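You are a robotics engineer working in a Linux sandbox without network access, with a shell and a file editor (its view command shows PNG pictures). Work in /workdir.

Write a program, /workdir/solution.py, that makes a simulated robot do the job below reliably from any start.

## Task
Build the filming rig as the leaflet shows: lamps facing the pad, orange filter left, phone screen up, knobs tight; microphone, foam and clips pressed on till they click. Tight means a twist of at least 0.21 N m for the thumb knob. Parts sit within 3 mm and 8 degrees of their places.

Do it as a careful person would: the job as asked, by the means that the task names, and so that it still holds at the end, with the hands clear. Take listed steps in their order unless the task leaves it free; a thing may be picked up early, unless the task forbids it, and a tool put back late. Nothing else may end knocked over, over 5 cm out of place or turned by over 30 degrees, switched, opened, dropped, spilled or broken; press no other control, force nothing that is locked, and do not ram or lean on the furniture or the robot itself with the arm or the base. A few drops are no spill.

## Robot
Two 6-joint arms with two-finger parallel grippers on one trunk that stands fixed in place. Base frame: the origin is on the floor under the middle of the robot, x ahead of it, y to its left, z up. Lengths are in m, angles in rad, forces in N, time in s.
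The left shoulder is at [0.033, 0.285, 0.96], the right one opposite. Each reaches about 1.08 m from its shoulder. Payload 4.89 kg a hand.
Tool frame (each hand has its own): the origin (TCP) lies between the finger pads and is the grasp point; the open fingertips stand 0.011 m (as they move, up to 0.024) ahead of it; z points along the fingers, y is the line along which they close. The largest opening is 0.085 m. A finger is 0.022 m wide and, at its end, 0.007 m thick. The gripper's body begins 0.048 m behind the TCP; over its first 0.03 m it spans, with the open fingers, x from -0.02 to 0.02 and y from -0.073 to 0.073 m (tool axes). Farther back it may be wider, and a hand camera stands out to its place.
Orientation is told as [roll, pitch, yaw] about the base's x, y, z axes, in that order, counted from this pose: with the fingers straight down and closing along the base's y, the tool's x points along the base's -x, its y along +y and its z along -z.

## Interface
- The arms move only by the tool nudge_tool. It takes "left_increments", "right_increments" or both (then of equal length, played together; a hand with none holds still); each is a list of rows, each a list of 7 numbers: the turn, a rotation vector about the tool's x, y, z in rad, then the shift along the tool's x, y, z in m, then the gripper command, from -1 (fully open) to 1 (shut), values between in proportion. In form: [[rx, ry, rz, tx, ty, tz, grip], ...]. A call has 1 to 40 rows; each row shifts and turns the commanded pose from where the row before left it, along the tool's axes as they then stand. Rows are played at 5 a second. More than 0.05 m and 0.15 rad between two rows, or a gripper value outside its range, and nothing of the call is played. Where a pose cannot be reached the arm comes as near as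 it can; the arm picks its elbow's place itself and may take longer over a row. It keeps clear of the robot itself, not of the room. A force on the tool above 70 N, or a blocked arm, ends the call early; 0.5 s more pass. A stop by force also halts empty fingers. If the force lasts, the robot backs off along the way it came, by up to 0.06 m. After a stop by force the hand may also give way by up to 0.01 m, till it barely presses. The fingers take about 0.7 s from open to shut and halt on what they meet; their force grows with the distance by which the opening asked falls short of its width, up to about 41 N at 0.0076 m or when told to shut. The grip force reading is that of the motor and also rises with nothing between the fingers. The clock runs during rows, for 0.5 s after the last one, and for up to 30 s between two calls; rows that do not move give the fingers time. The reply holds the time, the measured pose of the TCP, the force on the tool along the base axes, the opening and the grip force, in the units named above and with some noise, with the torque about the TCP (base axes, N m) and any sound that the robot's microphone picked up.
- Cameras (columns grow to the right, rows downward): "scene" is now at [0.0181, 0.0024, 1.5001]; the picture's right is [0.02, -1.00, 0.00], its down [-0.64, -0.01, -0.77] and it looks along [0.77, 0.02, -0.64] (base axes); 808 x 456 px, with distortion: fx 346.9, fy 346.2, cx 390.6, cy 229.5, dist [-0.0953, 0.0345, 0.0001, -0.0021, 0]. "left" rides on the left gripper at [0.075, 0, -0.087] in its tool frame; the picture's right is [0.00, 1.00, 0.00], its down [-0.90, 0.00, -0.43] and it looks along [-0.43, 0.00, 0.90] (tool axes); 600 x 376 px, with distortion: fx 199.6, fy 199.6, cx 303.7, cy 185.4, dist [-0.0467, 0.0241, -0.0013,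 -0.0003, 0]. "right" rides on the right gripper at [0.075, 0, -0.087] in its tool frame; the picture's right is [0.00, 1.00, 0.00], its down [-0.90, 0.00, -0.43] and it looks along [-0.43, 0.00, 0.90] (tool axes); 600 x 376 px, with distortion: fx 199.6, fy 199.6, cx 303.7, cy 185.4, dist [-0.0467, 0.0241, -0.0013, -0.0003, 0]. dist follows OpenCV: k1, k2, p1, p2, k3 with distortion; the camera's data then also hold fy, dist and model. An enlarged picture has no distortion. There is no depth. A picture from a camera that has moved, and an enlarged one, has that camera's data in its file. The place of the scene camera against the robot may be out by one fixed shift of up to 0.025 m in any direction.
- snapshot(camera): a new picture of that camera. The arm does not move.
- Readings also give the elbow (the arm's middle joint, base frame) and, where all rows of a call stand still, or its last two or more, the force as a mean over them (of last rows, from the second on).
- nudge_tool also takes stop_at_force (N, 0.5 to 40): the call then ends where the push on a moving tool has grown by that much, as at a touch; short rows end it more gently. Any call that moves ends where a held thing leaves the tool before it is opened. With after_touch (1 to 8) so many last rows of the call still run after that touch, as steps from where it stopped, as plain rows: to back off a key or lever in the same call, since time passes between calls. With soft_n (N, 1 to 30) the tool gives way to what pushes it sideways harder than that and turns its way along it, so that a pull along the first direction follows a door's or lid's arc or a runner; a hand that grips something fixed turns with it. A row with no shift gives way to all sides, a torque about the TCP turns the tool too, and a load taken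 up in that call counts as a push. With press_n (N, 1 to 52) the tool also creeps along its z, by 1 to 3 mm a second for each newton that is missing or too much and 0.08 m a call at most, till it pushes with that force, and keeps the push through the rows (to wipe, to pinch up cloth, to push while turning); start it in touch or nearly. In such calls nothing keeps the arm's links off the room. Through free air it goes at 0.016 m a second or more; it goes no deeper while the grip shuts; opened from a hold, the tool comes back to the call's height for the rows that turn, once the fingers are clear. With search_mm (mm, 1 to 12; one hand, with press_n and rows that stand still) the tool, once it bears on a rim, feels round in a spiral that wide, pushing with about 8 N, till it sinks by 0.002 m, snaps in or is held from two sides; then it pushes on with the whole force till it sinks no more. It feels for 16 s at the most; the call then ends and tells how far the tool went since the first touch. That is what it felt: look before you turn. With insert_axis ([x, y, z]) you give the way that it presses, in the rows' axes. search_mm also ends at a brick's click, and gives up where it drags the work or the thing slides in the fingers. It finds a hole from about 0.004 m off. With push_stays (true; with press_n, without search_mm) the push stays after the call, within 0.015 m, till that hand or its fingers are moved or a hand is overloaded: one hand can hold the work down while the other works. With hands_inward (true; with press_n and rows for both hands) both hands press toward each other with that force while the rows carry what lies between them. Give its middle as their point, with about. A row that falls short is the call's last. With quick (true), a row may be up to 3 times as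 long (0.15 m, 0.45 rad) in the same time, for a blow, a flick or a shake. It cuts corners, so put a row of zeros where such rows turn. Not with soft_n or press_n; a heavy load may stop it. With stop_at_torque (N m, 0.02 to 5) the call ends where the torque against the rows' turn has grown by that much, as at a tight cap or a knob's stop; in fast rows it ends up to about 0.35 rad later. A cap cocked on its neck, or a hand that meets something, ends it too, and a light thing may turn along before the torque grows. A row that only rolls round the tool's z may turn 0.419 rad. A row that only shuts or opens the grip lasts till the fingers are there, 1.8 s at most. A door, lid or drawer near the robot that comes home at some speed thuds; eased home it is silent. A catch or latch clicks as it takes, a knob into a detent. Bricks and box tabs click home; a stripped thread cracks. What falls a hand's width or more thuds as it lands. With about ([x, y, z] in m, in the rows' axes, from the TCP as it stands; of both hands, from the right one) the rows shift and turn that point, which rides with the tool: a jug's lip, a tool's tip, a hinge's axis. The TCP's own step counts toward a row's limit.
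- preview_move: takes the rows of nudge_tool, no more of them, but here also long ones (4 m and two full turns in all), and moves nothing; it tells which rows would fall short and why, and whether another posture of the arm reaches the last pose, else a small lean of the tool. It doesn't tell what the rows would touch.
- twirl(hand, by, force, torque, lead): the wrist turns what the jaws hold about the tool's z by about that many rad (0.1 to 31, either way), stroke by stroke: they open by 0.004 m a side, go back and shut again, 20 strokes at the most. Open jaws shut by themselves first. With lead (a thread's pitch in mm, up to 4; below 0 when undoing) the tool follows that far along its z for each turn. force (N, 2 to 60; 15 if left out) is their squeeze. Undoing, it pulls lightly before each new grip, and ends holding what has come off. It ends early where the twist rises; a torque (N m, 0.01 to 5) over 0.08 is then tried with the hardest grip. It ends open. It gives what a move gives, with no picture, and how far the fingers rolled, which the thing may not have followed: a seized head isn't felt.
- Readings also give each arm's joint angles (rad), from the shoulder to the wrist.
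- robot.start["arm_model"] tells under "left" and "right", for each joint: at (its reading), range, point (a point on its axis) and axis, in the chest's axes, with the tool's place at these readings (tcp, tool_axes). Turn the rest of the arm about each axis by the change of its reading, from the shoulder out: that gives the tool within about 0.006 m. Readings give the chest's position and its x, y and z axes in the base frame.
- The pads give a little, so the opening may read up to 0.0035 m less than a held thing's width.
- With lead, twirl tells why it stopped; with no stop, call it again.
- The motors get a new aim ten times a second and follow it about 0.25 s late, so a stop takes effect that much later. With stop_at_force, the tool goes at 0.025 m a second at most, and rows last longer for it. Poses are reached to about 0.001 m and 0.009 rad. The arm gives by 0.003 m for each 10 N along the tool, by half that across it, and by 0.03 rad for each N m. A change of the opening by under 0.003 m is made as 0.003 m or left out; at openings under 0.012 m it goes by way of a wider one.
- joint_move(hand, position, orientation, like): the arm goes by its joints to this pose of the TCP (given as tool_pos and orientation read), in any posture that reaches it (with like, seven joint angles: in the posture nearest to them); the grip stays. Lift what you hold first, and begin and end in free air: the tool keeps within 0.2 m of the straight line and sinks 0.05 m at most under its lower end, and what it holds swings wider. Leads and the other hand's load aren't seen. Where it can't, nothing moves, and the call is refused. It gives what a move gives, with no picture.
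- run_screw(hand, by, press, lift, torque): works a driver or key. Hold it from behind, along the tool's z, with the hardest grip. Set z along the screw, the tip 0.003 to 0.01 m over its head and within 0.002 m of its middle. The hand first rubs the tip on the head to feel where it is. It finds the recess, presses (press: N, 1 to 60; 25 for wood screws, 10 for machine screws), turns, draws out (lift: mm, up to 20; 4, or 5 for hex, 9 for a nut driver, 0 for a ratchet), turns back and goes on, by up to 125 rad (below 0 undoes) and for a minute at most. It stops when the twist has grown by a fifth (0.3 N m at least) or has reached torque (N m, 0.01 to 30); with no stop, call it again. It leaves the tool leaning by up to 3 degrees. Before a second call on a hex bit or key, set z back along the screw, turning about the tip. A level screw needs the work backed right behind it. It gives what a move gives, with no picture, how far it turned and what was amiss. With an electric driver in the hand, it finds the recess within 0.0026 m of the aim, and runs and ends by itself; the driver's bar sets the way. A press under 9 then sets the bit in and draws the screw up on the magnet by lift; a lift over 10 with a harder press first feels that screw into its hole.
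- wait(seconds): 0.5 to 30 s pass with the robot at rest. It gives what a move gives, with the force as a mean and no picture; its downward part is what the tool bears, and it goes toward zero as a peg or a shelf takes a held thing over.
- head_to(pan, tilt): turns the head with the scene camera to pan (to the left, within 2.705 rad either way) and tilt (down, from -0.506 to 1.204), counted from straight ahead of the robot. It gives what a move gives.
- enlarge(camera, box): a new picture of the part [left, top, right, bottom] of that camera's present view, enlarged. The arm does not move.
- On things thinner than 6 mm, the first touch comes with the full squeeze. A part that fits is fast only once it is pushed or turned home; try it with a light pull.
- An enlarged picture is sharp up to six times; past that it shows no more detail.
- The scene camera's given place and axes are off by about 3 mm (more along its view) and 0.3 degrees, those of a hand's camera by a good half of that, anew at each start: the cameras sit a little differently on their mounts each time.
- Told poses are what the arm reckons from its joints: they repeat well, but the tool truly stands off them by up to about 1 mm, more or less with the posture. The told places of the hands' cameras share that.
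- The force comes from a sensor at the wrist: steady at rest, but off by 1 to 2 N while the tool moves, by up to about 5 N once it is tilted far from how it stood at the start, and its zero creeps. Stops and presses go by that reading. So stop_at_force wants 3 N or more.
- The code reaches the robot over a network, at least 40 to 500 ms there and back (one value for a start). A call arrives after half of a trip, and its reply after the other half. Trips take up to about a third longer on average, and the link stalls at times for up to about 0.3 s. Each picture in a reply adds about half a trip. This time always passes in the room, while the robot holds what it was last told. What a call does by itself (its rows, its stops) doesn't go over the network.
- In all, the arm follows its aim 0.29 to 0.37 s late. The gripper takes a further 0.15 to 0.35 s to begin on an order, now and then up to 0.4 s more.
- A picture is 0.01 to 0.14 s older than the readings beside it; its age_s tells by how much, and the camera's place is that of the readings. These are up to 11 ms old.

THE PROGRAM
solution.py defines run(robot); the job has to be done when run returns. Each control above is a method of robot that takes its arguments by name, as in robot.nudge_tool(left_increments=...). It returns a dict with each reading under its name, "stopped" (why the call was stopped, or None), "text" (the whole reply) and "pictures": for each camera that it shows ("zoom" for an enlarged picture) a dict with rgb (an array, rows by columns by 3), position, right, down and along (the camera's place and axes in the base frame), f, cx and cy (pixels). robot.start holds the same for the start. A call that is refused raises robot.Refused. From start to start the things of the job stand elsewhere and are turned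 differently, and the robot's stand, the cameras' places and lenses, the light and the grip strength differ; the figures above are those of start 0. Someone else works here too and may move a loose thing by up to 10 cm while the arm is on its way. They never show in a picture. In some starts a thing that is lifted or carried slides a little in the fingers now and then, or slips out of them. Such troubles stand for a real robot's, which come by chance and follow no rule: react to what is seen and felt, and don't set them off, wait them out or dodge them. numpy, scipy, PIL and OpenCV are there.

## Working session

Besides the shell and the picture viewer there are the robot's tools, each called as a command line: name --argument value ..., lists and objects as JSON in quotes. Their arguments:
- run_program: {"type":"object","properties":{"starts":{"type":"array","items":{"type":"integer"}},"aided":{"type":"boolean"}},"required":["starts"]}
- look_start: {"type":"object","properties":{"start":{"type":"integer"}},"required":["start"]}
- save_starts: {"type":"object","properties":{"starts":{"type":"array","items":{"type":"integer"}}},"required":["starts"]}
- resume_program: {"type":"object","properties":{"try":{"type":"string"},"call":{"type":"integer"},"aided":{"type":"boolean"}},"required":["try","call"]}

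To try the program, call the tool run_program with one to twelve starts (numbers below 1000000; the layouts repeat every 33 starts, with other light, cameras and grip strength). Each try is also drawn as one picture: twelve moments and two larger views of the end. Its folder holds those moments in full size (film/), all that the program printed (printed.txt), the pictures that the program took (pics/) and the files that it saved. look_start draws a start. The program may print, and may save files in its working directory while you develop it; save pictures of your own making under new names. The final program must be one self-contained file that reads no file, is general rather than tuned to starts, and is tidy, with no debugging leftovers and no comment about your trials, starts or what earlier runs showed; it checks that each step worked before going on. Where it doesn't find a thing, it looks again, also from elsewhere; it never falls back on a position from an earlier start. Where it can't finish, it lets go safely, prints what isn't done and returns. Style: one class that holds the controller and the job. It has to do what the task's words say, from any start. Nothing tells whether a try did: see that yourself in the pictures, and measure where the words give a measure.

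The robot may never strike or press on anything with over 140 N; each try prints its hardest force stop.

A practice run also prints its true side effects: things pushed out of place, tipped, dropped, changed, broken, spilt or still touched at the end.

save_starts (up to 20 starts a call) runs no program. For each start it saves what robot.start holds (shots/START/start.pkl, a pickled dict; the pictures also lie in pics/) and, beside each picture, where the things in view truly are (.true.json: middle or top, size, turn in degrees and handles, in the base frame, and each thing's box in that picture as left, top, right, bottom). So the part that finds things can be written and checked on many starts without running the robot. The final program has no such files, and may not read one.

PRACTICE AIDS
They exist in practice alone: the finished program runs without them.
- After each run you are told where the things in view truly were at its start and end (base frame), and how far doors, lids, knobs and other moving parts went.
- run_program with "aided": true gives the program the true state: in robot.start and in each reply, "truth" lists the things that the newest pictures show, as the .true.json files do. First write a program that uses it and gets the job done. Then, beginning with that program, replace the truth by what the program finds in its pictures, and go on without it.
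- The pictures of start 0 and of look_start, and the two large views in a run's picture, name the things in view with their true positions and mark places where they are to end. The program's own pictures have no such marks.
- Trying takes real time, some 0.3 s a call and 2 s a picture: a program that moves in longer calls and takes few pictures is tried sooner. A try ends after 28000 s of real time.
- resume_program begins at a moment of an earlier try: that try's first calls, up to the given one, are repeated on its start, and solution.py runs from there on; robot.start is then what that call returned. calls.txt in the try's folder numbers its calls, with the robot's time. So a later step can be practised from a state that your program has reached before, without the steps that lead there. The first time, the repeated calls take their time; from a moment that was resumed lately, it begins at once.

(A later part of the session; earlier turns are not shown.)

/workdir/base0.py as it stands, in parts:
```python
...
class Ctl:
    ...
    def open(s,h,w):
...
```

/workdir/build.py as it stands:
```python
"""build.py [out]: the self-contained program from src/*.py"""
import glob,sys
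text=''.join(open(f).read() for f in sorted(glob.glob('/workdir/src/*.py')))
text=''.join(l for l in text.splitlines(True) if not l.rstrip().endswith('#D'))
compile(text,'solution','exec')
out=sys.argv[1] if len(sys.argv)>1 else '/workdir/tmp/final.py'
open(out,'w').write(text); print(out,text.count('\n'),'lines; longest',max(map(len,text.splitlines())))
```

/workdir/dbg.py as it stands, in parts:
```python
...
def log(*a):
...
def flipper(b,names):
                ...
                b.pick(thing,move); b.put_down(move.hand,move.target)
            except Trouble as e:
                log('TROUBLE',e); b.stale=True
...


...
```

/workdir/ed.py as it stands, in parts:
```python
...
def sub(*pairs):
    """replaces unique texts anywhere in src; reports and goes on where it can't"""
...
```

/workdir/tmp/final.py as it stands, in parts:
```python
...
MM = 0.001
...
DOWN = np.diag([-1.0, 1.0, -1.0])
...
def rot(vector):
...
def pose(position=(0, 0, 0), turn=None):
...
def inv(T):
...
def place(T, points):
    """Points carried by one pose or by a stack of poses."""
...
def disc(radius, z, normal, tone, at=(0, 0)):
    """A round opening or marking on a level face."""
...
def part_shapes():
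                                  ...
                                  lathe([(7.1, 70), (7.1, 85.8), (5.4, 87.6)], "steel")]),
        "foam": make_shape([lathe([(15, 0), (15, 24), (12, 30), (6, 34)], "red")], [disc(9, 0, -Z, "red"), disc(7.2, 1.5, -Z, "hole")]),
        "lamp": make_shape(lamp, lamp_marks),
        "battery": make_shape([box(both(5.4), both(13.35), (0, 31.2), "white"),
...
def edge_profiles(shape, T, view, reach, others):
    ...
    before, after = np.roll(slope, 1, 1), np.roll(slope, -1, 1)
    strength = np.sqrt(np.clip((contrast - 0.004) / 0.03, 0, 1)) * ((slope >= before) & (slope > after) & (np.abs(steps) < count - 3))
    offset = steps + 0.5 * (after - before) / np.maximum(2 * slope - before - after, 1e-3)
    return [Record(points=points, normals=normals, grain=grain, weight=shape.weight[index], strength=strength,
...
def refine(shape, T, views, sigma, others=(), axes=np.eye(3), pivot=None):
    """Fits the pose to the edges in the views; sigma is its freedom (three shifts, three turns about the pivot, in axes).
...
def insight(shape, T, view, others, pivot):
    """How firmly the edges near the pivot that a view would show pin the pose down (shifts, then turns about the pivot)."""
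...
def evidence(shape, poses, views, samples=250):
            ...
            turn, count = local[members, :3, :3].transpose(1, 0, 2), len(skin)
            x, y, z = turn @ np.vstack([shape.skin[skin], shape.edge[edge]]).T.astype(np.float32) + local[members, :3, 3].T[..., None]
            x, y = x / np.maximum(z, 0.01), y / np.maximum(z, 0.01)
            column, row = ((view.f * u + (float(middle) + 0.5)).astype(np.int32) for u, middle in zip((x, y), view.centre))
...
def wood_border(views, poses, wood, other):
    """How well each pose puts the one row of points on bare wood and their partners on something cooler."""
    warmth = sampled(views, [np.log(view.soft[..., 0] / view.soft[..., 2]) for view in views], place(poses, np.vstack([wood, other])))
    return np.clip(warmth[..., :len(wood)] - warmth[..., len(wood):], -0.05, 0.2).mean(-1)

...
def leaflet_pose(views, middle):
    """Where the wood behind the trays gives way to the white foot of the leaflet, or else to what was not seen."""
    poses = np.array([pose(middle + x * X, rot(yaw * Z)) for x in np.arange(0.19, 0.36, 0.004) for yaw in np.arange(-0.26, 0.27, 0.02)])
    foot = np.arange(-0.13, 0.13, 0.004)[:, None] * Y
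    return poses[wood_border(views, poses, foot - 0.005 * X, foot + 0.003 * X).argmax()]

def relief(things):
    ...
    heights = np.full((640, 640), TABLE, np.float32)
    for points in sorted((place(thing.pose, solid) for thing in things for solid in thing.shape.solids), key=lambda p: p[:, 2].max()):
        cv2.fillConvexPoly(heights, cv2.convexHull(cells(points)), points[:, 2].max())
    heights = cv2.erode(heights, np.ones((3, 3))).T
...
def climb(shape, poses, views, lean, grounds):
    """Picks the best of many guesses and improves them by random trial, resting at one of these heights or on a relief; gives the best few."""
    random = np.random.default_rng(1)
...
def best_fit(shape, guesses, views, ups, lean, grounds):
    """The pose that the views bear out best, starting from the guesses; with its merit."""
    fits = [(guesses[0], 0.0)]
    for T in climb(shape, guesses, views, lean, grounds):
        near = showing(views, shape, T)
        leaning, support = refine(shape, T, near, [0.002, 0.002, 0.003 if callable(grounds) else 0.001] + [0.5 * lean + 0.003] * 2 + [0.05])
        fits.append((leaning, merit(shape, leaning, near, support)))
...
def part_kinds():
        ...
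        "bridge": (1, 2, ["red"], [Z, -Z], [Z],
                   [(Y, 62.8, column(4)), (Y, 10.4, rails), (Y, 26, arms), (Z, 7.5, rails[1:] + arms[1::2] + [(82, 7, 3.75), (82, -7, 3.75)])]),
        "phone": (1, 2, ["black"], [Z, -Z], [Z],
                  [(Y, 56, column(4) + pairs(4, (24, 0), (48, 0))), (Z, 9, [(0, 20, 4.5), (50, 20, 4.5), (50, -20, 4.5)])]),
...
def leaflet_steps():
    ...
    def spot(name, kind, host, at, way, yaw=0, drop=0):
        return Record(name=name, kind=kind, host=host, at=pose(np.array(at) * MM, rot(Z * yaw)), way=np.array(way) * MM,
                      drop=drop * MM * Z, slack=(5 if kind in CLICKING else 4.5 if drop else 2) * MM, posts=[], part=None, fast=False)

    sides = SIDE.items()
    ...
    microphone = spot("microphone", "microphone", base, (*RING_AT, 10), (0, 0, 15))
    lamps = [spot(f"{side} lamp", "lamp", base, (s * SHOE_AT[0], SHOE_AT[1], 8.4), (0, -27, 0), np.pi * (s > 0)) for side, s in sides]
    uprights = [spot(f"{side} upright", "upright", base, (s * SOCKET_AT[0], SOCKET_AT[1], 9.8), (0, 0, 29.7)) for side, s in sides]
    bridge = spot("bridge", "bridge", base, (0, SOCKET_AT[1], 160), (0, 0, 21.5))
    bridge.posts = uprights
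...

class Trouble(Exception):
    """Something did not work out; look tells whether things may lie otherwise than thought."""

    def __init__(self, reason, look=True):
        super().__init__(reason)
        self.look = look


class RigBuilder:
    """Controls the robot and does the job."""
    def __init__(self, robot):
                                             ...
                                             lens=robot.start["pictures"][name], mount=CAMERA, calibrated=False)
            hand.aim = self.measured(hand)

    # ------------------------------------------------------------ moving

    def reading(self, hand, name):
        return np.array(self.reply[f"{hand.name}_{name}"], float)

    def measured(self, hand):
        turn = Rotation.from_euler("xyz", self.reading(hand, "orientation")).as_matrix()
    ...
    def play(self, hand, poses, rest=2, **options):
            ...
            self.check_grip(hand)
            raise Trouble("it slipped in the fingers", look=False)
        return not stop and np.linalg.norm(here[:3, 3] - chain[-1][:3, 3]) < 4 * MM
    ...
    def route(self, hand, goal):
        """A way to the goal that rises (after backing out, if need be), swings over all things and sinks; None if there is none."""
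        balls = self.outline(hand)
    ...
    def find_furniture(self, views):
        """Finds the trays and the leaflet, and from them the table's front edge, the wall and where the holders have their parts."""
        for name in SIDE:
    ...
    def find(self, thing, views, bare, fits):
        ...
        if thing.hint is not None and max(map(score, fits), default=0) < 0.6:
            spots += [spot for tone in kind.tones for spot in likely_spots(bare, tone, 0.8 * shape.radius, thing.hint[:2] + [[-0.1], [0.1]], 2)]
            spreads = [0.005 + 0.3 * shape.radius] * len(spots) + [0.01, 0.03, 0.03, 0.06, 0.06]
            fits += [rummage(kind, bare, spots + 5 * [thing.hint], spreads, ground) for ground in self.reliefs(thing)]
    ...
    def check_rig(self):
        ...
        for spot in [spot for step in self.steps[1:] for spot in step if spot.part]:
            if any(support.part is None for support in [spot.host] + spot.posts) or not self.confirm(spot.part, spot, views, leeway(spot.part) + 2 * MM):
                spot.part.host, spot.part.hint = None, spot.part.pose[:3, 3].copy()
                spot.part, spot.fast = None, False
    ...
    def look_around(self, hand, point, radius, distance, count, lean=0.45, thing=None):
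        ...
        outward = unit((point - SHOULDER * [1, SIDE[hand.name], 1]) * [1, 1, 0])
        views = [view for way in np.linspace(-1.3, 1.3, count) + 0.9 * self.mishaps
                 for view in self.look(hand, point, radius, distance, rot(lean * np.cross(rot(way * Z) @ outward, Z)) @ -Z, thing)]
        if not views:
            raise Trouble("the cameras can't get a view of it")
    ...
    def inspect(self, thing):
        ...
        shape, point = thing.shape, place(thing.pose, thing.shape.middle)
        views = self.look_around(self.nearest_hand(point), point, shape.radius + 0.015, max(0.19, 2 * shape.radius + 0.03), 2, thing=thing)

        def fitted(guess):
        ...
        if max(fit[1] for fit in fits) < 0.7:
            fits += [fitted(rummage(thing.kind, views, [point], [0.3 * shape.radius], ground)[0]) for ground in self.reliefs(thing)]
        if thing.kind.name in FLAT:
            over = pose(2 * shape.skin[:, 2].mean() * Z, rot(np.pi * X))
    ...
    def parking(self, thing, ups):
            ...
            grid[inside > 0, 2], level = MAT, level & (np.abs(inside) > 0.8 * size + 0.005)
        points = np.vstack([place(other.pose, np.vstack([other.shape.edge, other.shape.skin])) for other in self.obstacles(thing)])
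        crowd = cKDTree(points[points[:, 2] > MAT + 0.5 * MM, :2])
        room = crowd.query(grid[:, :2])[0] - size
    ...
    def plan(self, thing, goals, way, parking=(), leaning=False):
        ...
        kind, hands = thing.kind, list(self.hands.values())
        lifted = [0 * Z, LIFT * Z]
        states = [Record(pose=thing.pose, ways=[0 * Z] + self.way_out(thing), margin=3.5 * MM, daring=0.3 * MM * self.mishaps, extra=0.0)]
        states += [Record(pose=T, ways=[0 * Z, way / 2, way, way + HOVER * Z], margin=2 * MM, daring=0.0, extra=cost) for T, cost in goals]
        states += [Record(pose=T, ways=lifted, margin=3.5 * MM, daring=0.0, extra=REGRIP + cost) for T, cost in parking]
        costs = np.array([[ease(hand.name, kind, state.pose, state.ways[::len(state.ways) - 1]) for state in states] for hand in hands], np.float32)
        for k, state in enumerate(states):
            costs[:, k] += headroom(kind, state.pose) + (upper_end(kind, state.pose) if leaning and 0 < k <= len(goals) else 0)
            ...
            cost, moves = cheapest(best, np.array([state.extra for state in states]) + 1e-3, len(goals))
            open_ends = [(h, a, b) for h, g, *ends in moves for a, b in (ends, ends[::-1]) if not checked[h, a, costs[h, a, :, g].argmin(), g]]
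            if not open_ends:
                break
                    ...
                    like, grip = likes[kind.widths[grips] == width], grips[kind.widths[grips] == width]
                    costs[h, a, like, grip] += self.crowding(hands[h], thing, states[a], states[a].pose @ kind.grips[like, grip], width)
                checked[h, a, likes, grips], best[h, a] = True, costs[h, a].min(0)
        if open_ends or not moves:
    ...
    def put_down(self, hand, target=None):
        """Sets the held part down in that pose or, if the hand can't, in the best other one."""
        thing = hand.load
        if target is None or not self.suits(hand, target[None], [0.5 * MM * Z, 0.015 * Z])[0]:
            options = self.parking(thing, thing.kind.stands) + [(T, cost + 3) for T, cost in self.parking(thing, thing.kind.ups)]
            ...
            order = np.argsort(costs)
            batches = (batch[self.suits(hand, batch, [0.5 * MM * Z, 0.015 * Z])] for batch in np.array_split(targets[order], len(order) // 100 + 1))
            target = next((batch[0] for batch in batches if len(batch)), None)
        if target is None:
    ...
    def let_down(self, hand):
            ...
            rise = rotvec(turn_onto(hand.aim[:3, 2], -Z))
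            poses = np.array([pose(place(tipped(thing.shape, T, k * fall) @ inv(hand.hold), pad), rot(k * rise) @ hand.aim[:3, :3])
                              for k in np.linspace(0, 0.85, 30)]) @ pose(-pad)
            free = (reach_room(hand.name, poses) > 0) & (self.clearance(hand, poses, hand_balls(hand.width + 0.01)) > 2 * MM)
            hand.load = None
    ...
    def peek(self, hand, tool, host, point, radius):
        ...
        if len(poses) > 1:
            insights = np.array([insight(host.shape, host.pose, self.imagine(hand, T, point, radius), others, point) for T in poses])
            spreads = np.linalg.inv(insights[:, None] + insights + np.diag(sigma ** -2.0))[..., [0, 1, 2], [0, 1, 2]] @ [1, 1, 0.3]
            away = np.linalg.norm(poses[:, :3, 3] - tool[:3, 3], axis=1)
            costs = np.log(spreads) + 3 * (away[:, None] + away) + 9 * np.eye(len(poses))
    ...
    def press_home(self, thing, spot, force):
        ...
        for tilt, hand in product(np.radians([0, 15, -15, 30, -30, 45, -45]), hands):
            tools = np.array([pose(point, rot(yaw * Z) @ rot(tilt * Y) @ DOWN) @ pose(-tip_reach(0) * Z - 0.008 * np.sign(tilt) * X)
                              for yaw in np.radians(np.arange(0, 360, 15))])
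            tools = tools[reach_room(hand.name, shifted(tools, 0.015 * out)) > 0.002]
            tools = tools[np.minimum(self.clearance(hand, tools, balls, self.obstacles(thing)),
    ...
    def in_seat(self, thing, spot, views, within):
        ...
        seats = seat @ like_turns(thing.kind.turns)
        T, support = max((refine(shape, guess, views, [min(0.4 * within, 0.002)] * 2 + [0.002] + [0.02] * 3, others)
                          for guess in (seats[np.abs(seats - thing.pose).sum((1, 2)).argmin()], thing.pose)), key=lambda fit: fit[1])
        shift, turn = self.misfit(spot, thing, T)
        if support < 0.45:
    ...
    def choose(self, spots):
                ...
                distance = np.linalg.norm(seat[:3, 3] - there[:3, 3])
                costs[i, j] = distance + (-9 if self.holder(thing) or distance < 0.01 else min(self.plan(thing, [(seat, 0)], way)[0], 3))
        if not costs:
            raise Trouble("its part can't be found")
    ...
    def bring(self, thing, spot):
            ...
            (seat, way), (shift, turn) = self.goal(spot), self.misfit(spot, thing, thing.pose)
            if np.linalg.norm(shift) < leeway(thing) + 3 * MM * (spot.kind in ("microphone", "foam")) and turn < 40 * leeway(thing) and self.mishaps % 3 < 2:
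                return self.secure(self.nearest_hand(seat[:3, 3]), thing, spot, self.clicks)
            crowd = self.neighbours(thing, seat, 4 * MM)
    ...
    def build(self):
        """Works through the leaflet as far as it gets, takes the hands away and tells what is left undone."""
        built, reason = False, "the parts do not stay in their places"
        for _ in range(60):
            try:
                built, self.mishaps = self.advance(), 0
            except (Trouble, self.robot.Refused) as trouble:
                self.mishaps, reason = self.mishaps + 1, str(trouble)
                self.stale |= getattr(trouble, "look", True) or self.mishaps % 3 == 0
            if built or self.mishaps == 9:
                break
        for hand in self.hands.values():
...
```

```bash
cd /workdir; export OMP_NUM_THREADS=1 PYTHONPATH=.:$PYTHONPATH; grep -n "except" src/*.py
sed -i 's/raise Trouble(/raise self.trouble(/' src/*.py; sed -i 's/except Trouble as e/except RuntimeError as e/' dbg.py
cat > tmp/e.py <<'EOF'
from ed import *
sub('''class Trouble(Exception):
    """Something did not work out; look tells whether things may lie otherwise than thought."""

    def __init__(self, reason, look=True):
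        super().__init__(reason)
        self.look = look


''','',
'''            hand.aim = self.measured(hand)

    # ---''','''            hand.aim = self.measured(hand)

    def trouble(self, reason, look=True):
        """The error to raise where a step did not work out; look tells whether things may now lie otherwise than thought."""
        self.stale |= look
        return RuntimeError(reason)

    # ---''',
'''            except (Trouble, self.robot.Refused) as trouble:
                log("TROUBLE", trouble)  #D
                self.mishaps, reason = self.mishaps + 1, str(trouble)
                self.stale |= getattr(trouble, "look", True) or self.mishaps % 3 == 0
''','''            except Exception as error:
                log("TROUBLE", error, "" if type(error) is RuntimeError else traceback.format_exc())  #D
                self.mishaps, reason = self.mishaps + 1, str(error)
                self.stale |= type(error) is not RuntimeError or self.mishaps % 3 == 0
''',
'''            except (Trouble, self.robot.Refused) as trouble:
                print(f"The {hand.name} hand stays where it is, as {trouble}.")''',
'''            except Exception as error:
                print(f"The {hand.name} hand stays where it is, as {error}.")''',
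'''        """Works through the leaflet as far as it gets, takes the hands away and tells what is left undone."""
''','''        """Works through the leaflet as far as it gets, takes the hands away and tells what is left undone.

        Whatever goes wrong, a refused call too, is a mishap, after which the job goes on from what is known or seen anew.
        """
''',
# long lines
'''"red")], [disc(9, 0, -Z, "red"), disc(7.2, 1.5, -Z, "hole")]),''','''"red")],
                           [disc(9, 0, -Z, "red"), disc(7.2, 1.5, -Z, "hole")]),''',
'''    strength = np.sqrt(np.clip((contrast - 0.004) / 0.03, 0, 1)) * ((slope >= before) & (slope > after) & (np.abs(steps) < count - 3))
''','''    peaks = (slope >= before) & (slope > after) & (np.abs(steps) < count - 3)
    strength = np.sqrt(np.clip((contrast - 0.004) / 0.03, 0, 1)) * peaks
''',
'''            x, y, z = turn @ np.vstack([shape.skin[skin], shape.edge[edge]]).T.astype(np.float32) + local[members, :3, 3].T[..., None]
''','''            points = np.vstack([shape.skin[skin], shape.edge[edge]]).astype(np.float32)
            x, y, z = turn @ points.T + local[members, :3, 3].T[..., None]
''',
'''    warmth = sampled(views, [np.log(view.soft[..., 0] / view.soft[..., 2]) for view in views], place(poses, np.vstack([wood, other])))
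''','''    maps = [np.log(view.soft[..., 0] / view.soft[..., 2]) for view in views]
    warmth = sampled(views, maps, place(poses, np.vstack([wood, other])))
''',
'''    poses = np.array([pose(middle + x * X, rot(yaw * Z)) for x in np.arange(0.19, 0.36, 0.004) for yaw in np.arange(-0.26, 0.27, 0.02)])
''','''    poses = np.array([pose(middle + x * X, rot(yaw * Z))
                      for x in np.arange(0.19, 0.36, 0.004) for yaw in np.arange(-0.26, 0.27, 0.02)])
''',
'''    for points in sorted((place(thing.pose, solid) for thing in things for solid in thing.shape.solids), key=lambda p: p[:, 2].max()):
''','''    solids = [place(thing.pose, solid) for thing in things for solid in thing.shape.solids]
    for points in sorted(solids, key=lambda solid: solid[:, 2].max()):
''',
'''"""Picks the best of many guesses and improves them by random trial, resting at one of these heights or on a relief; gives the best few."""''',
'''"""The best few of many guesses, improved by random trial while they rest at one of these heights or on a relief."""''',
'''    fits = [(guesses[0], 0.0)]
''','''    fits = [(guesses[0], 0.0)]
    freedom = [0.002, 0.002, 0.003 if callable(grounds) else 0.001] + [0.5 * lean + 0.003] * 2 + [0.05]
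''',
'''refine(shape, T, near, [0.002, 0.002, 0.003 if callable(grounds) else 0.001] + [0.5 * lean + 0.003] * 2 + [0.05])''','refine(shape, T, near, freedom)',
'''[(Y, 62.8, column(4)), (Y, 10.4, rails), (Y, 26, arms), (Z, 7.5''','''[(Y, 62.8, column(4)), (Y, 10.4, rails), (Y, 26, arms),
                    (Z, 7.5''',
'''                      drop=drop * MM * Z, slack=(5 if kind in CLICKING else 4.5 if drop else 2) * MM, posts=[], part=None, fast=False)''',
'''                      drop=drop * MM * Z, slack=(5 if kind in CLICKING else 4.5 if drop else 2) * MM,
                      posts=[], part=None, fast=False)''',
'''(0, -27, 0), np.pi * (s > 0)) for side, s in sides]''','''(0, -27, 0), np.pi * (s > 0))
             for side, s in sides]''',
'''9.8), (0, 0, 29.7)) for side, s in sides]''','''9.8), (0, 0, 29.7))
                for side, s in sides]''',
'''"""A way to the goal that rises (after backing out, if need be), swings over all things and sinks; None if there is none."""''',
'''"""A way to the goal that backs out if need be, rises, swings over all things and sinks; None if there is none."""''',
'''"""Finds the trays and the leaflet, and from them the table's front edge, the wall and where the holders have their parts."""''',
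'''"""Finds the trays and the leaflet, and from them the table's front edge, the wall and the holders with their parts."""''',
'''            spots += [spot for tone in kind.tones for spot in likely_spots(bare, tone, 0.8 * shape.radius, thing.hint[:2] + [[-0.1], [0.1]], 2)]
''','''            around = thing.hint[:2] + [[-0.1], [0.1]]
            spots += [spot for tone in kind.tones for spot in likely_spots(bare, tone, 0.8 * shape.radius, around, 2)]
''',
'''            if any(support.part is None for support in [spot.host] + spot.posts) or not self.confirm(spot.part, spot, views, leeway(spot.part) + 2 * MM):
''','''            borne = all(under.part for under in [spot.host] + spot.posts)
            if not (borne and self.confirm(spot.part, spot, views, leeway(spot.part) + 2 * MM)):
''',
'''        views = [view for way in np.linspace(-1.3, 1.3, count) + 0.9 * self.mishaps
                 for view in self.look(hand, point, radius, distance, rot(lean * np.cross(rot(way * Z) @ outward, Z)) @ -Z, thing)]
''','''        sights = [rot(lean * np.cross(rot(way * Z) @ outward, Z)) @ -Z
                  for way in np.linspace(-1.3, 1.3, count) + 0.9 * self.mishaps]
        views = [view for sight in sights for view in self.look(hand, point, radius, distance, sight, thing)]
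''',
'''        views = self.look_around(self.nearest_hand(point), point, shape.radius + 0.015, max(0.19, 2 * shape.radius + 0.03), 2, thing=thing)
''','''        distance = max(0.19, 2 * shape.radius + 0.03)
        views = self.look_around(self.nearest_hand(point), point, shape.radius + 0.015, distance, 2, thing=thing)
''',
'''[0.3 * shape.radius], ground)[0]) for ground in self.reliefs(thing)]''','''[0.3 * shape.radius], ground)[0])
                     for ground in self.reliefs(thing)]''',
'''        points = np.vstack([place(other.pose, np.vstack([other.shape.edge, other.shape.skin])) for other in self.obstacles(thing)])
''','''        points = np.vstack([place(other.pose, part) for other in self.obstacles(thing)
                            for part in (other.shape.edge, other.shape.skin)])
''',
'''        lifted = [0 * Z, LIFT * Z]
        states = [Record(pose=thing.pose, ways=[0 * Z] + self.way_out(thing), margin=3.5 * MM, daring=0.3 * MM * self.mishaps, extra=0.0)]
        states += [Record(pose=T, ways=[0 * Z, way / 2, way, way + HOVER * Z], margin=2 * MM, daring=0.0, extra=cost) for T, cost in goals]
''','''        leaving, entering, lifted = [0 * Z] + self.way_out(thing), [0 * Z, way / 2, way, way + HOVER * Z], [0 * Z, LIFT * Z]
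        states = [Record(pose=thing.pose, ways=leaving, margin=3.5 * MM, daring=0.3 * MM * self.mishaps, extra=0.0)]
        states += [Record(pose=T, ways=entering, margin=2 * MM, daring=0.0, extra=cost) for T, cost in goals]
''',
'''state.ways[::len(state.ways) - 1]) for state in states] for hand in hands], np.float32)''','''state.ways[::len(state.ways) - 1]) for state in states]
                          for hand in hands], np.float32)''',
'''for a, b in (ends, ends[::-1]) if not checked''','''for a, b in (ends, ends[::-1])
                         if not checked''',
'''                    costs[h, a, like, grip] += self.crowding(hands[h], thing, states[a], states[a].pose @ kind.grips[like, grip], width)
''','''                    tools = states[a].pose @ kind.grips[like, grip]
                    costs[h, a, like, grip] += self.crowding(hands[h], thing, states[a], tools, width)
''',
'''        thing = hand.load
        if target is None or not self.suits(hand, target[None], [0.5 * MM * Z, 0.015 * Z])[0]:''','''        thing, ways = hand.load, [0.5 * MM * Z, 0.015 * Z]
        if target is None or not self.suits(hand, target[None], ways)[0]:''',
'''            batches = (batch[self.suits(hand, batch, [0.5 * MM * Z, 0.015 * Z])] for batch in np.array_split(targets[order], len(order) // 100 + 1))
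''','''            batches = (batch[self.suits(hand, batch, ways)] for batch in np.array_split(targets[order], len(order) // 100 + 1))
''',
'''            poses = np.array([pose(place(tipped(thing.shape, T, k * fall) @ inv(hand.hold), pad), rot(k * rise) @ hand.aim[:3, :3])
                              for k in np.linspace(0, 0.85, 30)]) @ pose(-pad)
''','''            poses = np.array([pose(place(tipped(thing.shape, T, k * fall) @ inv(hand.hold), pad),
                                   rot(k * rise) @ hand.aim[:3, :3]) for k in np.linspace(0, 0.85, 30)]) @ pose(-pad)
''',
'''            insights = np.array([insight(host.shape, host.pose, self.imagine(hand, T, point, radius), others, point) for T in poses])
            spreads = np.linalg.inv(insights[:, None] + insights + np.diag(sigma ** -2.0))[..., [0, 1, 2], [0, 1, 2]] @ [1, 1, 0.3]
''','''            gains = np.array([insight(host.shape, host.pose, self.imagine(hand, T, point, radius), others, point) for T in poses])
            spreads = np.linalg.inv(gains[:, None] + gains + np.diag(sigma ** -2.0))[..., [0, 1, 2], [0, 1, 2]] @ [1, 1, 0.3]
''',
'''            tools = np.array([pose(point, rot(yaw * Z) @ rot(tilt * Y) @ DOWN) @ pose(-tip_reach(0) * Z - 0.008 * np.sign(tilt) * X)
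                              for yaw in np.radians(np.arange(0, 360, 15))])
''','''            tools = np.array([pose(point, rot(yaw * Z) @ rot(tilt * Y) @ DOWN) for yaw in np.radians(np.arange(0, 360, 15))])
            tools = tools @ pose(-tip_reach(0) * Z - 0.008 * np.sign(tilt) * X)
''',
'''        T, support = max((refine(shape, guess, views, [min(0.4 * within, 0.002)] * 2 + [0.002] + [0.02] * 3, others)
                          for guess in (seats[np.abs(seats - thing.pose).sum((1, 2)).argmin()], thing.pose)), key=lambda fit: fit[1])
''','''        guesses = seats[np.abs(seats - thing.pose).sum((1, 2)).argmin()], thing.pose
        T, support = max((refine(shape, guess, views, [min(0.4 * within, 0.002)] * 2 + [0.002] + [0.02] * 3, others)
                          for guess in guesses), key=lambda fit: fit[1])
''',
'''                costs[i, j] = distance + (-9 if self.holder(thing) or distance < 0.01 else min(self.plan(thing, [(seat, 0)], way)[0], 3))
''','''                begun = self.holder(thing) or distance < 0.01
                costs[i, j] = distance + (-9 if begun else min(self.plan(thing, [(seat, 0)], way)[0], 3))
''',
'''            if np.linalg.norm(shift) < leeway(thing) + 3 * MM * (spot.kind in ("microphone", "foam")) and turn < 40 * leeway(thing) and self.mishaps % 3 < 2:
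''','''            near = np.linalg.norm(shift) < leeway(thing) + 3 * MM * (spot.kind in ("microphone", "foam"))
            if near and turn < 40 * leeway(thing) and self.mishaps % 3 < 2:
''')
EOF
python tmp/e.py; python build.py; awk 'length>130 {print FILENAME": "FNR": "$0}' tmp/final.py
cat > tmp/unused.py <<'EOF'
import ast,collections,re
s=open('/workdir/tmp/final.py').read(); t=ast.parse(s)
loads=collections.Counter(n.id for n in ast.walk(t) if isinstance(n,ast.Name) and isinstance(n.ctx,ast.Load))
attrs=collections.Counter(n.attr for n in ast.walk(t) if isinstance(n,ast.Attribute) and isinstance(n.ctx,ast.Load))
for n in t.body:
    if isinstance(n,ast.FunctionDef) and not loads[n.name]: print('fn',n.name)
    if isinstance(n,ast.Assign):
        for m in ast.walk(n):
            if isinstance(m,ast.Name) and isinstance(m.ctx,ast.Store) and not loads[m.id]: print('const',m.id)
    if isinstance(n,ast.ClassDef):
        for m in n.body:
            if isinstance(m,ast.FunctionDef) and not attrs[m.name]: print('meth',m.name)
for n in ast.walk(t):
    if isinstance(n,ast.Attribute) and isinstance(n.ctx,ast.Store) and not attrs[n.attr]: print('attr',n.attr)
    if isinstance(n,ast.Call) and getattr(n.func,'id','')=='Record':
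        for k in n.keywords:
            if k.arg and not attrs[k.arg]: print('field',k.arg)
    if isinstance(n,ast.FunctionDef):
        l={m.id for m in ast.walk(n) if isinstance(m,ast.Name) and isinstance(m.ctx,ast.Load)}
        for m in ast.walk(n):
            if isinstance(m,ast.Name) and isinstance(m.ctx,ast.Store) and m.id not in l and m.id!='_': print('local',n.name,m.id)
        for a in n.args.args:
            if a.arg not in l: print('arg',n.name,a.arg)
import builtins
stores={n.id for n in ast.walk(t) if isinstance(n,ast.Name) and isinstance(n.ctx,ast.Store)}|{n.name for n in ast.walk(t) if isinstance(n,(ast.FunctionDef,ast.ClassDef,ast.ExceptHandler))}|{a.arg for a in ast.walk(t) if isinstance(a,ast.arg)}|{a.asname or a.name for a in ast.walk(t) if isinstance(a,ast.alias)}
print('undefined',[k for k in loads if k not in stores and not hasattr(builtins,k)])
EOF
python tmp/unused.py
```

```text
src/o_act.py:577:            except (Trouble, self.robot.Refused) as trouble:
src/o_act.py:589:            except (Trouble, self.robot.Refused) as trouble:
/workdir/tmp/final.py 2200 lines; longest 130
meth __init__
fn run
arg window self
arg aloft self
arg seat self
undefined []
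```

run_program --starts '[165,166,167,168,171,172,173,174]'

```text
start 165: the program ran to its end; ended at 2222 s after 849 calls; force stops 0; side effects: none; picture: runs/037_start165/film.png
truly, at the start (base frame, m): rig base middle [0.824, 0.054, 0.76], turned -90.0 degrees; linen stage pad middle [0.934, 0.349, 0.754], turned -3.0 degrees; shoe lamp middle [0.675, 0.228, 0.772], turned 144.0 degrees; lamp battery middle [0.69, 0.316, 0.767], turned 59.0 degrees; orange lamp filter middle [0.795, 0.348, 0.774], turned -91.0 degrees; rig upright middle [0.949, 0.261, 0.834], turned -91.0 degrees; shoe lamp middle [0.722, -0.174, 0.772], turned 73.0 degrees; lamp battery middle [0.844, -0.424, 0.745], turned 82.0 degrees; blue lamp filter middle [0.795, -0.23, 0.774], turned -90.0 degrees; rig upright middle [0.95, -0.145, 0.834], turned -90.0 degrees; phone bridge middle [0.831, 0.462, 0.764], turned -1.0 degrees; phone middle [0.78, -0.335, 0.76], turned 0.0 degrees; microphone middle [0.94, -0.335, 0.792], turned -90.0 degrees; foam windshield middle [0.94, -0.245, 0.765], turned -90.0 degrees; thumb knob middle [0.748, 0.266, 0.757], turned -173.0 degrees; phone clip middle [0.811, 0.206, 0.752], turned 79.0 degrees
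truly, at the end (base frame, m): rig base middle [0.824, 0.054, 0.76], turned -90.0 degrees; linen stage pad middle [0.814, 0.054, 0.756], turned 90.0 degrees; shoe lamp middle [0.775, 0.14, 0.774], turned -91.0 degrees; lamp battery middle [0.776, 0.146, 0.794], turned 89.0 degrees; orange lamp filter middle [0.776, 0.128, 0.788], turned 89.0 degrees; rig upright middle [0.855, 0.164, 0.836], turned 178.0 degrees; shoe lamp middle [0.774, -0.03, 0.774], turned 90.0 degrees; lamp battery middle [0.774, -0.036, 0.794], turned 90.0 degrees; blue lamp filter middle [0.774, -0.018, 0.788], turned -91.0 degrees; rig upright middle [0.854, -0.055, 0.836], turned -1.0 degrees; phone bridge middle [0.854, 0.054, 0.906], turned -90.0 degrees; phone middle [0.854, 0.055, 0.912], turned 90.0 degrees; microphone middle [0.888, -0.001, 0.794], turned -158.0 degrees; foam windshield middle [0.888, -0.001, 0.837], turned 26.0 degrees; thumb knob middle [0.855, 0.164, 0.917], turned 56.0 degrees; phone clip middle [0.854, 0.094, 0.913], turned -90.0 degrees
The rig is built.

start 166: the program ran to its end; ended at 2327 s after 951 calls; force stops 0; side effects: none; picture: runs/037_start166/film.png
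truly, at the start (base frame, m): rig base middle [0.86, 0.01, 0.76], turned -90.0 degrees; linen stage pad middle [0.932, 0.347, 0.754], turned -95.0 degrees; shoe lamp middle [0.686, 0.244, 0.772], turned -103.0 degrees; lamp battery middle [0.67, 0.372, 0.75], turned 174.0 degrees; orange lamp filter middle [0.808, 0.344, 0.774], turned -97.0 degrees; rig upright middle [0.952, 0.242, 0.834], turned -97.0 degrees; shoe lamp middle [0.748, -0.183, 0.772], turned -137.0 degrees; lamp battery middle [0.7, -0.291, 0.767], turned 5.0 degrees; blue lamp filter middle [0.796, -0.27, 0.774], turned -92.0 degrees; rig upright middle [0.954, -0.191, 0.834], turned -92.0 degrees; phone bridge middle [0.98, 0.414, 0.76], turned -4.0 degrees; phone middle [0.777, -0.375, 0.76], turned -2.0 degrees; microphone middle [0.937, -0.381, 0.792], turned -92.0 degrees; foam windshield middle [0.933, -0.247, 0.765], turned -37.0 degrees; thumb knob middle [0.823, 0.239, 0.757], turned -88.0 degrees; phone clip middle [0.754, 0.248, 0.753], turned -13.0 degrees
truly, at the end (base frame, m): rig base middle [0.86, 0.01, 0.76], turned -90.0 degrees; linen stage pad middle [0.85, 0.01, 0.756], turned -90.0 degrees; shoe lamp middle [0.81, 0.095, 0.774], turned -90.0 degrees; lamp battery middle [0.811, 0.102, 0.794], turned 90.0 degrees; orange lamp filter middle [0.811, 0.083, 0.788], turned 90.0 degrees; rig upright middle [0.891, 0.12, 0.836], turned 179.0 degrees; shoe lamp middle [0.81, -0.075, 0.774], turned 90.0 degrees; lamp battery middle [0.811, -0.081, 0.794], turned -90.0 degrees; blue lamp filter middle [0.81, -0.063, 0.788], turned -90.0 degrees; rig upright middle [0.89, -0.1, 0.836], turned -1.0 degrees; phone bridge middle [0.891, 0.01, 0.906], turned -90.0 degrees; phone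 middle [0.891, 0.009, 0.912], turned -90.0 degrees; microphone middle [0.924, -0.045, 0.794], turned 168.0 degrees; foam windshield middle [0.924, -0.045, 0.837], turned -96.0 degrees; thumb knob middle [0.891, 0.12, 0.917], turned 180.0 degrees; phone clip middle [0.89, 0.05, 0.913], turned 90.0 degrees
The rig is built.

start 167: the program ran to its end; ended at 1862 s after 722 calls; force stops 0; side effects: none; picture: runs/037_start167/film.png
truly, at the start (base frame, m): rig base middle [0.763, 0.069, 0.76], turned -89.0 degrees; linen stage pad middle [0.877, 0.378, 0.754], turned -89.0 degrees; shoe lamp middle [0.663, 0.308, 0.772], turned -12.0 degrees; lamp battery middle [0.619, 0.402, 0.759], turned -123.0 degrees; orange lamp filter middle [0.753, 0.363, 0.774], turned -91.0 degrees; rig upright middle [0.907, 0.276, 0.834], turned -91.0 degrees; shoe lamp middle [0.679, -0.188, 0.772], turned -7.0 degrees; lamp battery middle [0.887, -0.278, 0.767], turned -111.0 degrees; blue lamp filter middle [0.745, -0.23, 0.774], turned -90.0 degrees; rig upright middle [0.9, -0.145, 0.834], turned -90.0 degrees; phone bridge middle [0.79, 0.477, 0.764], turned -1.0 degrees; phone middle [0.73, -0.335, 0.76], turned 0.0 degrees; microphone middle [0.89, -0.335, 0.792], turned -90.0 degrees; foam windshield middle [0.797, -0.437, 0.755], turned -131.0 degrees; thumb knob middle [0.829, 0.287, 0.757], turned 62.0 degrees; phone clip middle [0.926, 0.232, 0.753], turned -90.0 degrees
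truly, at the end (base frame, m): rig base middle [0.763, 0.07, 0.76], turned -89.0 degrees; linen stage pad middle [0.753, 0.069, 0.756], turned 91.0 degrees; shoe lamp middle [0.713, 0.154, 0.774], turned -89.0 degrees; lamp battery middle [0.712, 0.16, 0.794], turned -89.0 degrees; orange lamp filter middle [0.713, 0.142, 0.788], turned 91.0 degrees; rig upright middle [0.792, 0.18, 0.836], turned -90.0 degrees; shoe lamp middle [0.715, -0.016, 0.774], turned 91.0 degrees; lamp battery middle [0.715, -0.022, 0.794], turned -89.0 degrees; blue lamp filter middle [0.715, -0.004, 0.788], turned -89.0 degrees; rig upright middle [0.796, -0.04, 0.836], turned 0.0 degrees; phone bridge middle [0.794, 0.069, 0.907], turned -89.0 degrees; phone middle [0.794, 0.069, 0.913], turned 91.0 degrees; microphone middle [0.828, 0.015, 0.794], turned -179.0 degrees; foam windshield middle [0.828, 0.015, 0.837], turned -138.0 degrees; thumb knob middle [0.793, 0.18, 0.917], turned 41.0 degrees; phone clip middle [0.794, 0.109, 0.913], turned 91.0 degrees
The rig is built.

start 168: the program ran to its end; ended at 2154 s after 800 calls; force stops 0; side effects: none; picture: runs/037_start168/film.png
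truly, at the start (base frame, m): rig base middle [0.752, 0.018, 0.76], turned -12.0 degrees; linen stage pad middle [0.891, 0.298, 0.754], turned -87.0 degrees; shoe lamp middle [0.652, 0.191, 0.772], turned 136.0 degrees; lamp battery middle [0.614, 0.328, 0.745], turned -132.0 degrees; orange lamp filter middle [0.769, 0.279, 0.774], turned -89.0 degrees; rig upright middle [0.925, 0.197, 0.834], turned -89.0 degrees; shoe lamp middle [0.636, -0.18, 0.772], turned 136.0 degrees; lamp battery middle [0.668, -0.445, 0.759], turned 99.0 degrees; blue lamp filter middle [0.745, -0.28, 0.774], turned -90.0 degrees; rig upright middle [0.9, -0.195, 0.834], turned -90.0 degrees; phone bridge middle [0.764, 0.389, 0.761], turned -174.0 degrees; phone middle [0.73, -0.385, 0.76], turned 0.0 degrees; microphone middle [0.89, -0.385, 0.792], turned -90.0 degrees; foam windshield middle [0.895, -0.334, 0.765], turned 180.0 degrees; thumb knob middle [0.768, 0.165, 0.757], turned -10.0 degrees; phone clip middle [0.845, 0.2, 0.757], turned 1.0 degrees
truly, at the end (base frame, m): rig base middle [0.752, 0.018, 0.76], turned -12.0 degrees; linen stage pad middle [0.751, 0.008, 0.756], turned 168.0 degrees; shoe lamp middle [0.66, -0.014, 0.774], turned -11.0 degrees; lamp battery middle [0.654, -0.012, 0.794], turned -11.0 degrees; orange lamp filter middle [0.671, -0.016, 0.788], turned 169.0 degrees; rig upright middle [0.866, 0.025, 0.836], turned -103.0 degrees; shoe lamp middle [0.826, -0.048, 0.774], turned 168.0 degrees; lamp battery middle [0.832, -0.049, 0.794], turned 168.0 degrees; blue lamp filter middle [0.815, -0.045, 0.788], turned -12.0 degrees; rig upright middle [0.651, 0.07, 0.836], turned -103.0 degrees; phone bridge middle [0.759, 0.048, 0.906], turned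 168.0 degrees; phone middle [0.759, 0.049, 0.912], turned -12.0 degrees; microphone middle [0.819, 0.07, 0.794], turned -102.0 degrees; foam windshield middle [0.819, 0.07, 0.837], turned 114.0 degrees; thumb knob middle [0.651, 0.07, 0.917], turned -145.0 degrees; phone clip middle [0.798, 0.04, 0.913], turned -11.0 degrees
The rig is built.

start 171: the program ran to its end; ended at 1887 s after 750 calls; force stops 0; side effects: none; picture: runs/037_start171/film.png
truly, at the start (base frame, m): rig base middle [0.797, 0.046, 0.76], turned -90.0 degrees; linen stage pad middle [0.871, 0.364, 0.754], turned -86.0 degrees; shoe lamp middle [0.697, 0.292, 0.772], turned 83.0 degrees; lamp battery middle [0.632, 0.278, 0.767], turned -124.0 degrees; orange lamp filter middle [0.748, 0.343, 0.774], turned -88.0 degrees; rig upright middle [0.906, 0.263, 0.834], turned -88.0 degrees; shoe lamp middle [0.626, -0.152, 0.772], turned -69.0 degrees; lamp battery middle [0.655, -0.417, 0.753], turned 9.0 degrees; blue lamp filter middle [0.745, -0.23, 0.774], turned -90.0 degrees; rig upright middle [0.9, -0.145, 0.834], turned -90.0 degrees; phone bridge middle [0.928, 0.452, 0.759], turned -21.0 degrees; phone middle [0.73, -0.335, 0.76], turned 0.0 degrees; microphone middle [0.89, -0.335, 0.792], turned -90.0 degrees; foam windshield middle [0.972, -0.368, 0.755], turned 96.0 degrees; thumb knob middle [0.764, 0.292, 0.757], turned -36.0 degrees; phone clip middle [0.669, 0.362, 0.757], turned 85.0 degrees
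truly, at the end (base frame, m): rig base middle [0.797, 0.046, 0.76], turned -90.0 degrees; linen stage pad middle [0.787, 0.046, 0.756], turned 90.0 degrees; shoe lamp middle [0.746, 0.131, 0.774], turned -90.0 degrees; lamp battery middle [0.747, 0.138, 0.794], turned -90.0 degrees; orange lamp filter middle [0.747, 0.119, 0.788], turned 90.0 degrees; rig upright middle [0.826, 0.157, 0.836], turned -91.0 degrees; shoe lamp middle [0.747, -0.039, 0.774], turned 90.0 degrees; lamp battery middle [0.748, -0.045, 0.794], turned 90.0 degrees; blue lamp filter middle [0.747, -0.027, 0.788], turned -90.0 degrees; rig upright middle [0.828, -0.064, 0.836], turned 0.0 degrees; phone bridge middle [0.827, 0.046, 0.906], turned 90.0 degrees; phone middle [0.827, 0.047, 0.912], turned -90.0 degrees; microphone middle [0.861, -0.009, 0.794], turned -179.0 degrees; foam windshield middle [0.861, -0.009, 0.837], turned -20.0 degrees; thumb knob middle [0.826, 0.157, 0.917], turned 172.0 degrees; phone clip middle [0.827, 0.086, 0.913], turned -90.0 degrees
The rig is built.

start 172: the program ran to its end; ended at 3034 s after 1096 calls; force stops 0; side effects: none; picture: runs/037_start172/film.png
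truly, at the start (base frame, m): rig base middle [0.781, -0.012, 0.76], turned -169.0 degrees; linen stage pad middle [0.869, 0.326, 0.754], turned -91.0 degrees; shoe lamp middle [0.61, 0.166, 0.76], turned 128.0 degrees; lamp battery middle [0.729, 0.147, 0.753], turned -176.0 degrees; orange lamp filter middle [0.756, 0.314, 0.774], turned -87.0 degrees; rig upright middle [0.915, 0.236, 0.834], turned -87.0 degrees; shoe lamp middle [0.587, -0.224, 0.756], turned 18.0 degrees; lamp battery middle [0.851, -0.459, 0.745], turned 95.0 degrees; blue lamp filter middle [0.745, -0.28, 0.774], turned -90.0 degrees; rig upright middle [0.9, -0.195, 0.834], turned -90.0 degrees; phone bridge middle [0.864, 0.425, 0.754], turned -4.0 degrees; phone middle [0.73, -0.385, 0.76], turned 0.0 degrees; microphone middle [0.89, -0.385, 0.792], turned -90.0 degrees; foam windshield middle [0.881, -0.335, 0.765], turned -29.0 degrees; thumb knob middle [0.665, 0.262, 0.757], turned 150.0 degrees; phone clip middle [0.788, 0.224, 0.757], turned -133.0 degrees
truly, at the end (base frame, m): rig base middle [0.781, -0.012, 0.76], turned -169.0 degrees; linen stage pad middle [0.779, -0.001, 0.756], turned 11.0 degrees; shoe lamp middle [0.855, 0.053, 0.774], turned -169.0 degrees; lamp battery middle [0.682, 0.019, 0.794], turned -169.0 degrees; orange lamp filter middle [0.843, 0.051, 0.788], turned 11.0 degrees; rig upright middle [0.679, -0.062, 0.836], turned 100.0 degrees; shoe lamp middle [0.688, 0.021, 0.774], turned 11.0 degrees; lamp battery middle [0.862, 0.055, 0.794], turned -169.0 degrees; blue lamp filter middle [0.699, 0.023, 0.788], turned -169.0 degrees; rig upright middle [0.895, -0.02, 0.836], turned -81.0 degrees; phone bridge middle [0.787, -0.041, 0.906], turned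 11.0 degrees; phone middle [0.787, -0.04, 0.912], turned 11.0 degrees; microphone middle [0.74, -0.085, 0.794], turned 101.0 degrees; foam windshield middle [0.74, -0.085, 0.837], turned 147.0 degrees; thumb knob middle [0.895, -0.02, 0.917], turned 68.0 degrees; phone clip middle [0.748, -0.049, 0.913], turned 11.0 degrees
The rig is built.

start 173: the program ran to its end; ended at 2050 s after 792 calls; force stops 0; side effects: none; picture: runs/037_start173/film.png
truly, at the start (base frame, m): rig base middle [0.762, 0.102, 0.76], turned 23.0 degrees; linen stage pad middle [0.878, 0.406, 0.754], turned -92.0 degrees; shoe lamp middle [0.646, 0.347, 0.772], turned 153.0 degrees; lamp battery middle [0.616, 0.428, 0.759], turned -108.0 degrees; orange lamp filter middle [0.755, 0.398, 0.774], turned -94.0 degrees; rig upright middle [0.903, 0.302, 0.834], turned -94.0 degrees; shoe lamp middle [0.643, -0.12, 0.772], turned 59.0 degrees; lamp battery middle [0.883, -0.235, 0.767], turned -100.0 degrees; blue lamp filter middle [0.745, -0.18, 0.774], turned -90.0 degrees; rig upright middle [0.9, -0.095, 0.834], turned -90.0 degrees; phone bridge middle [0.817, 0.513, 0.764], turned 8.0 degrees; phone middle [0.73, -0.285, 0.76], turned 0.0 degrees; microphone middle [0.89, -0.285, 0.792], turned -90.0 degrees; foam windshield middle [0.641, -0.064, 0.765], turned -84.0 degrees; thumb knob middle [0.735, 0.313, 0.757], turned 8.0 degrees; phone clip middle [0.844, 0.306, 0.757], turned -147.0 degrees
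truly, at the end (base frame, m): rig base middle [0.762, 0.102, 0.76], turned 23.0 degrees; linen stage pad middle [0.767, 0.093, 0.756], turned -157.0 degrees; shoe lamp middle [0.86, 0.09, 0.774], turned -157.0 degrees; lamp battery middle [0.866, 0.093, 0.794], turned 24.0 degrees; orange lamp filter middle [0.715, 0.028, 0.788], turned -157.0 degrees; rig upright middle [0.852, 0.173, 0.836], turned -68.0 degrees; shoe lamp middle [0.704, 0.023, 0.774], turned 23.0 degrees; lamp battery middle [0.698, 0.02, 0.794], turned -157.0 degrees; blue lamp filter middle [0.849, 0.086, 0.788], turned 23.0 degrees; rig upright middle [0.649, 0.086, 0.836], turned -68.0 degrees; phone bridge middle [0.751, 0.13, 0.906], turned 24.0 degrees; phone middle [0.751, 0.13, 0.912], turned 23.0 degrees; microphone middle [0.788, 0.183, 0.794], turned -145.0 degrees; foam windshield middle [0.788, 0.183, 0.837], turned -122.0 degrees; thumb knob middle [0.852, 0.173, 0.917], turned 104.0 degrees; phone clip middle [0.788, 0.146, 0.913], turned -156.0 degrees
The rig is built.

start 174: the program ran to its end; ended at 1908 s after 757 calls; force stops 0; side effects: none; picture: runs/037_start174/film.png
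truly, at the start (base frame, m): rig base middle [0.805, 0.058, 0.76], turned 86.0 degrees; linen stage pad middle [0.87, 0.385, 0.754], turned -83.0 degrees; shoe lamp middle [0.642, 0.307, 0.772], turned 8.0 degrees; lamp battery middle [0.653, 0.197, 0.745], turned 17.0 degrees; orange lamp filter middle [0.749, 0.358, 0.774], turned -85.0 degrees; rig upright middle [0.91, 0.286, 0.834], turned -85.0 degrees; shoe lamp middle [0.625, -0.175, 0.772], turned 140.0 degrees; lamp battery middle [0.83, -0.367, 0.767], turned 176.0 degrees; blue lamp filter middle [0.745, -0.23, 0.774], turned -90.0 degrees; rig upright middle [0.9, -0.145, 0.834], turned -90.0 degrees; phone bridge middle [0.774, 0.474, 0.764], turned 5.0 degrees; phone middle [0.73, -0.335, 0.76], turned 0.0 degrees; microphone middle [0.89, -0.335, 0.792], turned -90.0 degrees; foam windshield middle [0.949, -0.364, 0.761], turned -52.0 degrees; thumb knob middle [0.747, 0.269, 0.757], turned 132.0 degrees; phone clip middle [0.838, 0.295, 0.757], turned 86.0 degrees
truly, at the end (base frame, m): rig base middle [0.805, 0.059, 0.76], turned 86.0 degrees; linen stage pad middle [0.815, 0.058, 0.756], turned -94.0 degrees; shoe lamp middle [0.861, 0.14, 0.774], turned -94.0 degrees; lamp battery middle [0.861, 0.146, 0.794], turned 86.0 degrees; orange lamp filter middle [0.85, -0.018, 0.788], turned -94.0 degrees; rig upright middle [0.783, 0.17, 0.836], turned -6.0 degrees; shoe lamp middle [0.849, -0.03, 0.774], turned 86.0 degrees; lamp battery middle [0.849, -0.036, 0.794], turned 86.0 degrees; blue lamp filter middle [0.86, 0.128, 0.788], turned 86.0 degrees; rig upright middle [0.768, -0.049, 0.836], turned 175.0 degrees; phone bridge middle [0.775, 0.061, 0.906], turned 86.0 degrees; phone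 middle [0.775, 0.061, 0.912], turned 86.0 degrees; microphone middle [0.745, 0.118, 0.794], turned -4.0 degrees; foam windshield middle [0.745, 0.118, 0.837], turned 71.0 degrees; thumb knob middle [0.783, 0.17, 0.917], turned 177.0 degrees; phone clip middle [0.778, 0.101, 0.913], turned 86.0 degrees
The rig is built.
```

```bash
cd /workdir; export OMP_NUM_THREADS=1 PYTHONPATH=.:$PYTHONPATH; cat > tmp/t6.py <<'EOF'
import glob,re,sys
for f in sorted(glob.glob('logs/%s_*.log'%sys.argv[1])):
    kind=None; out=[]
    for l in open(f):
        m=re.search(r'==== checkpoint (\w+)',l)
        if m: kind=m[1]
        n=l.split()[0] if l.split() else ''
        if 'TROUBLE' in l: out.append(f'{n} {kind} T:'+l.split('TROUBLE')[1].strip()[:40])
        elif 'IN searched' in l: out.append(f'{n} {kind} search>'+l.split('short')[1].split()[0])
        elif 'PRESSED' in l: out.append(f'{n} {kind} pressed')
        elif 'ASIDE' in l: out.append(f'{n} aside')
        elif 'SLID' in l: out.append(f'{n} {kind} slid')
        elif 'HEARD' in l and re.search('thud|crack',l): out.append(f'{n} {kind} THUD')
        elif 'Error' in l: out.append(l.strip()[:100])
    print(f[5:-4],'; '.join(out))
EOF
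python tmp/t6.py 036; python tmp/t6.py 037
```

```text
036_start157 
036_start159 143 lamp T:it is not where it was; 433 bridge T:it slipped out of the fingers; 796 clip slid
036_start160 112 foam T:it is not where it was; 756 clip slid
036_start161 147 foam search>-1.2; 698 clip slid; 735 clip slid; 741 clip slid
036_start162 
036_start169 665 clip slid
036_start170 
036_start176 82 microphone slid; 664 clip slid
037_start165 492 knob T:the fingers did not close on it; 497 knob T:it is not where it was; 746 clip slid; 756 clip T:the arm was held up on its way
037_start166 83 microphone slid; 89 microphone slid; 146 lamp slid; 153 lamp slid; 381 upright slid; 443 knob slid; 734 phone slid; 789 clip slid; 795 clip T:it has to be gripped anew; 815 clip slid; 821 clip T:it has to be gripped anew; 839 clip slid; 852 aside; 856 aside; 860 aside; 864 aside; 868 aside; 872 clip T:the fingers can't get at it
037_start167 693 clip slid
037_start168 146 lamp slid; 311 orange slid; 374 upright slid; 412 bridge slid; 735 clip slid
037_start171 132 foam slid; 138 foam slid; 681 clip slid; 720 clip slid
037_start172 137 lamp slid; 152 lamp search>0.1; 199 battery T:the rig is not where it was; 248 battery T:the rig is not where it was; 297 battery T:the rig is not where it was; 342 battery slid; 346 battery T:the rig is not where it was; 392 battery slid; 619 bridge T:it slipped out of the fingers
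037_start173 77 microphone slid; 520 knob T:it is not where it was; 682 phone T:it has to be gripped anew; 761 clip slid
037_start174 357 upright slid; 644 phone slid; 646 phone slid; 650 phone T:it has to be gripped anew; 688 clip slid; 694 clip slid; 723 clip slid
```

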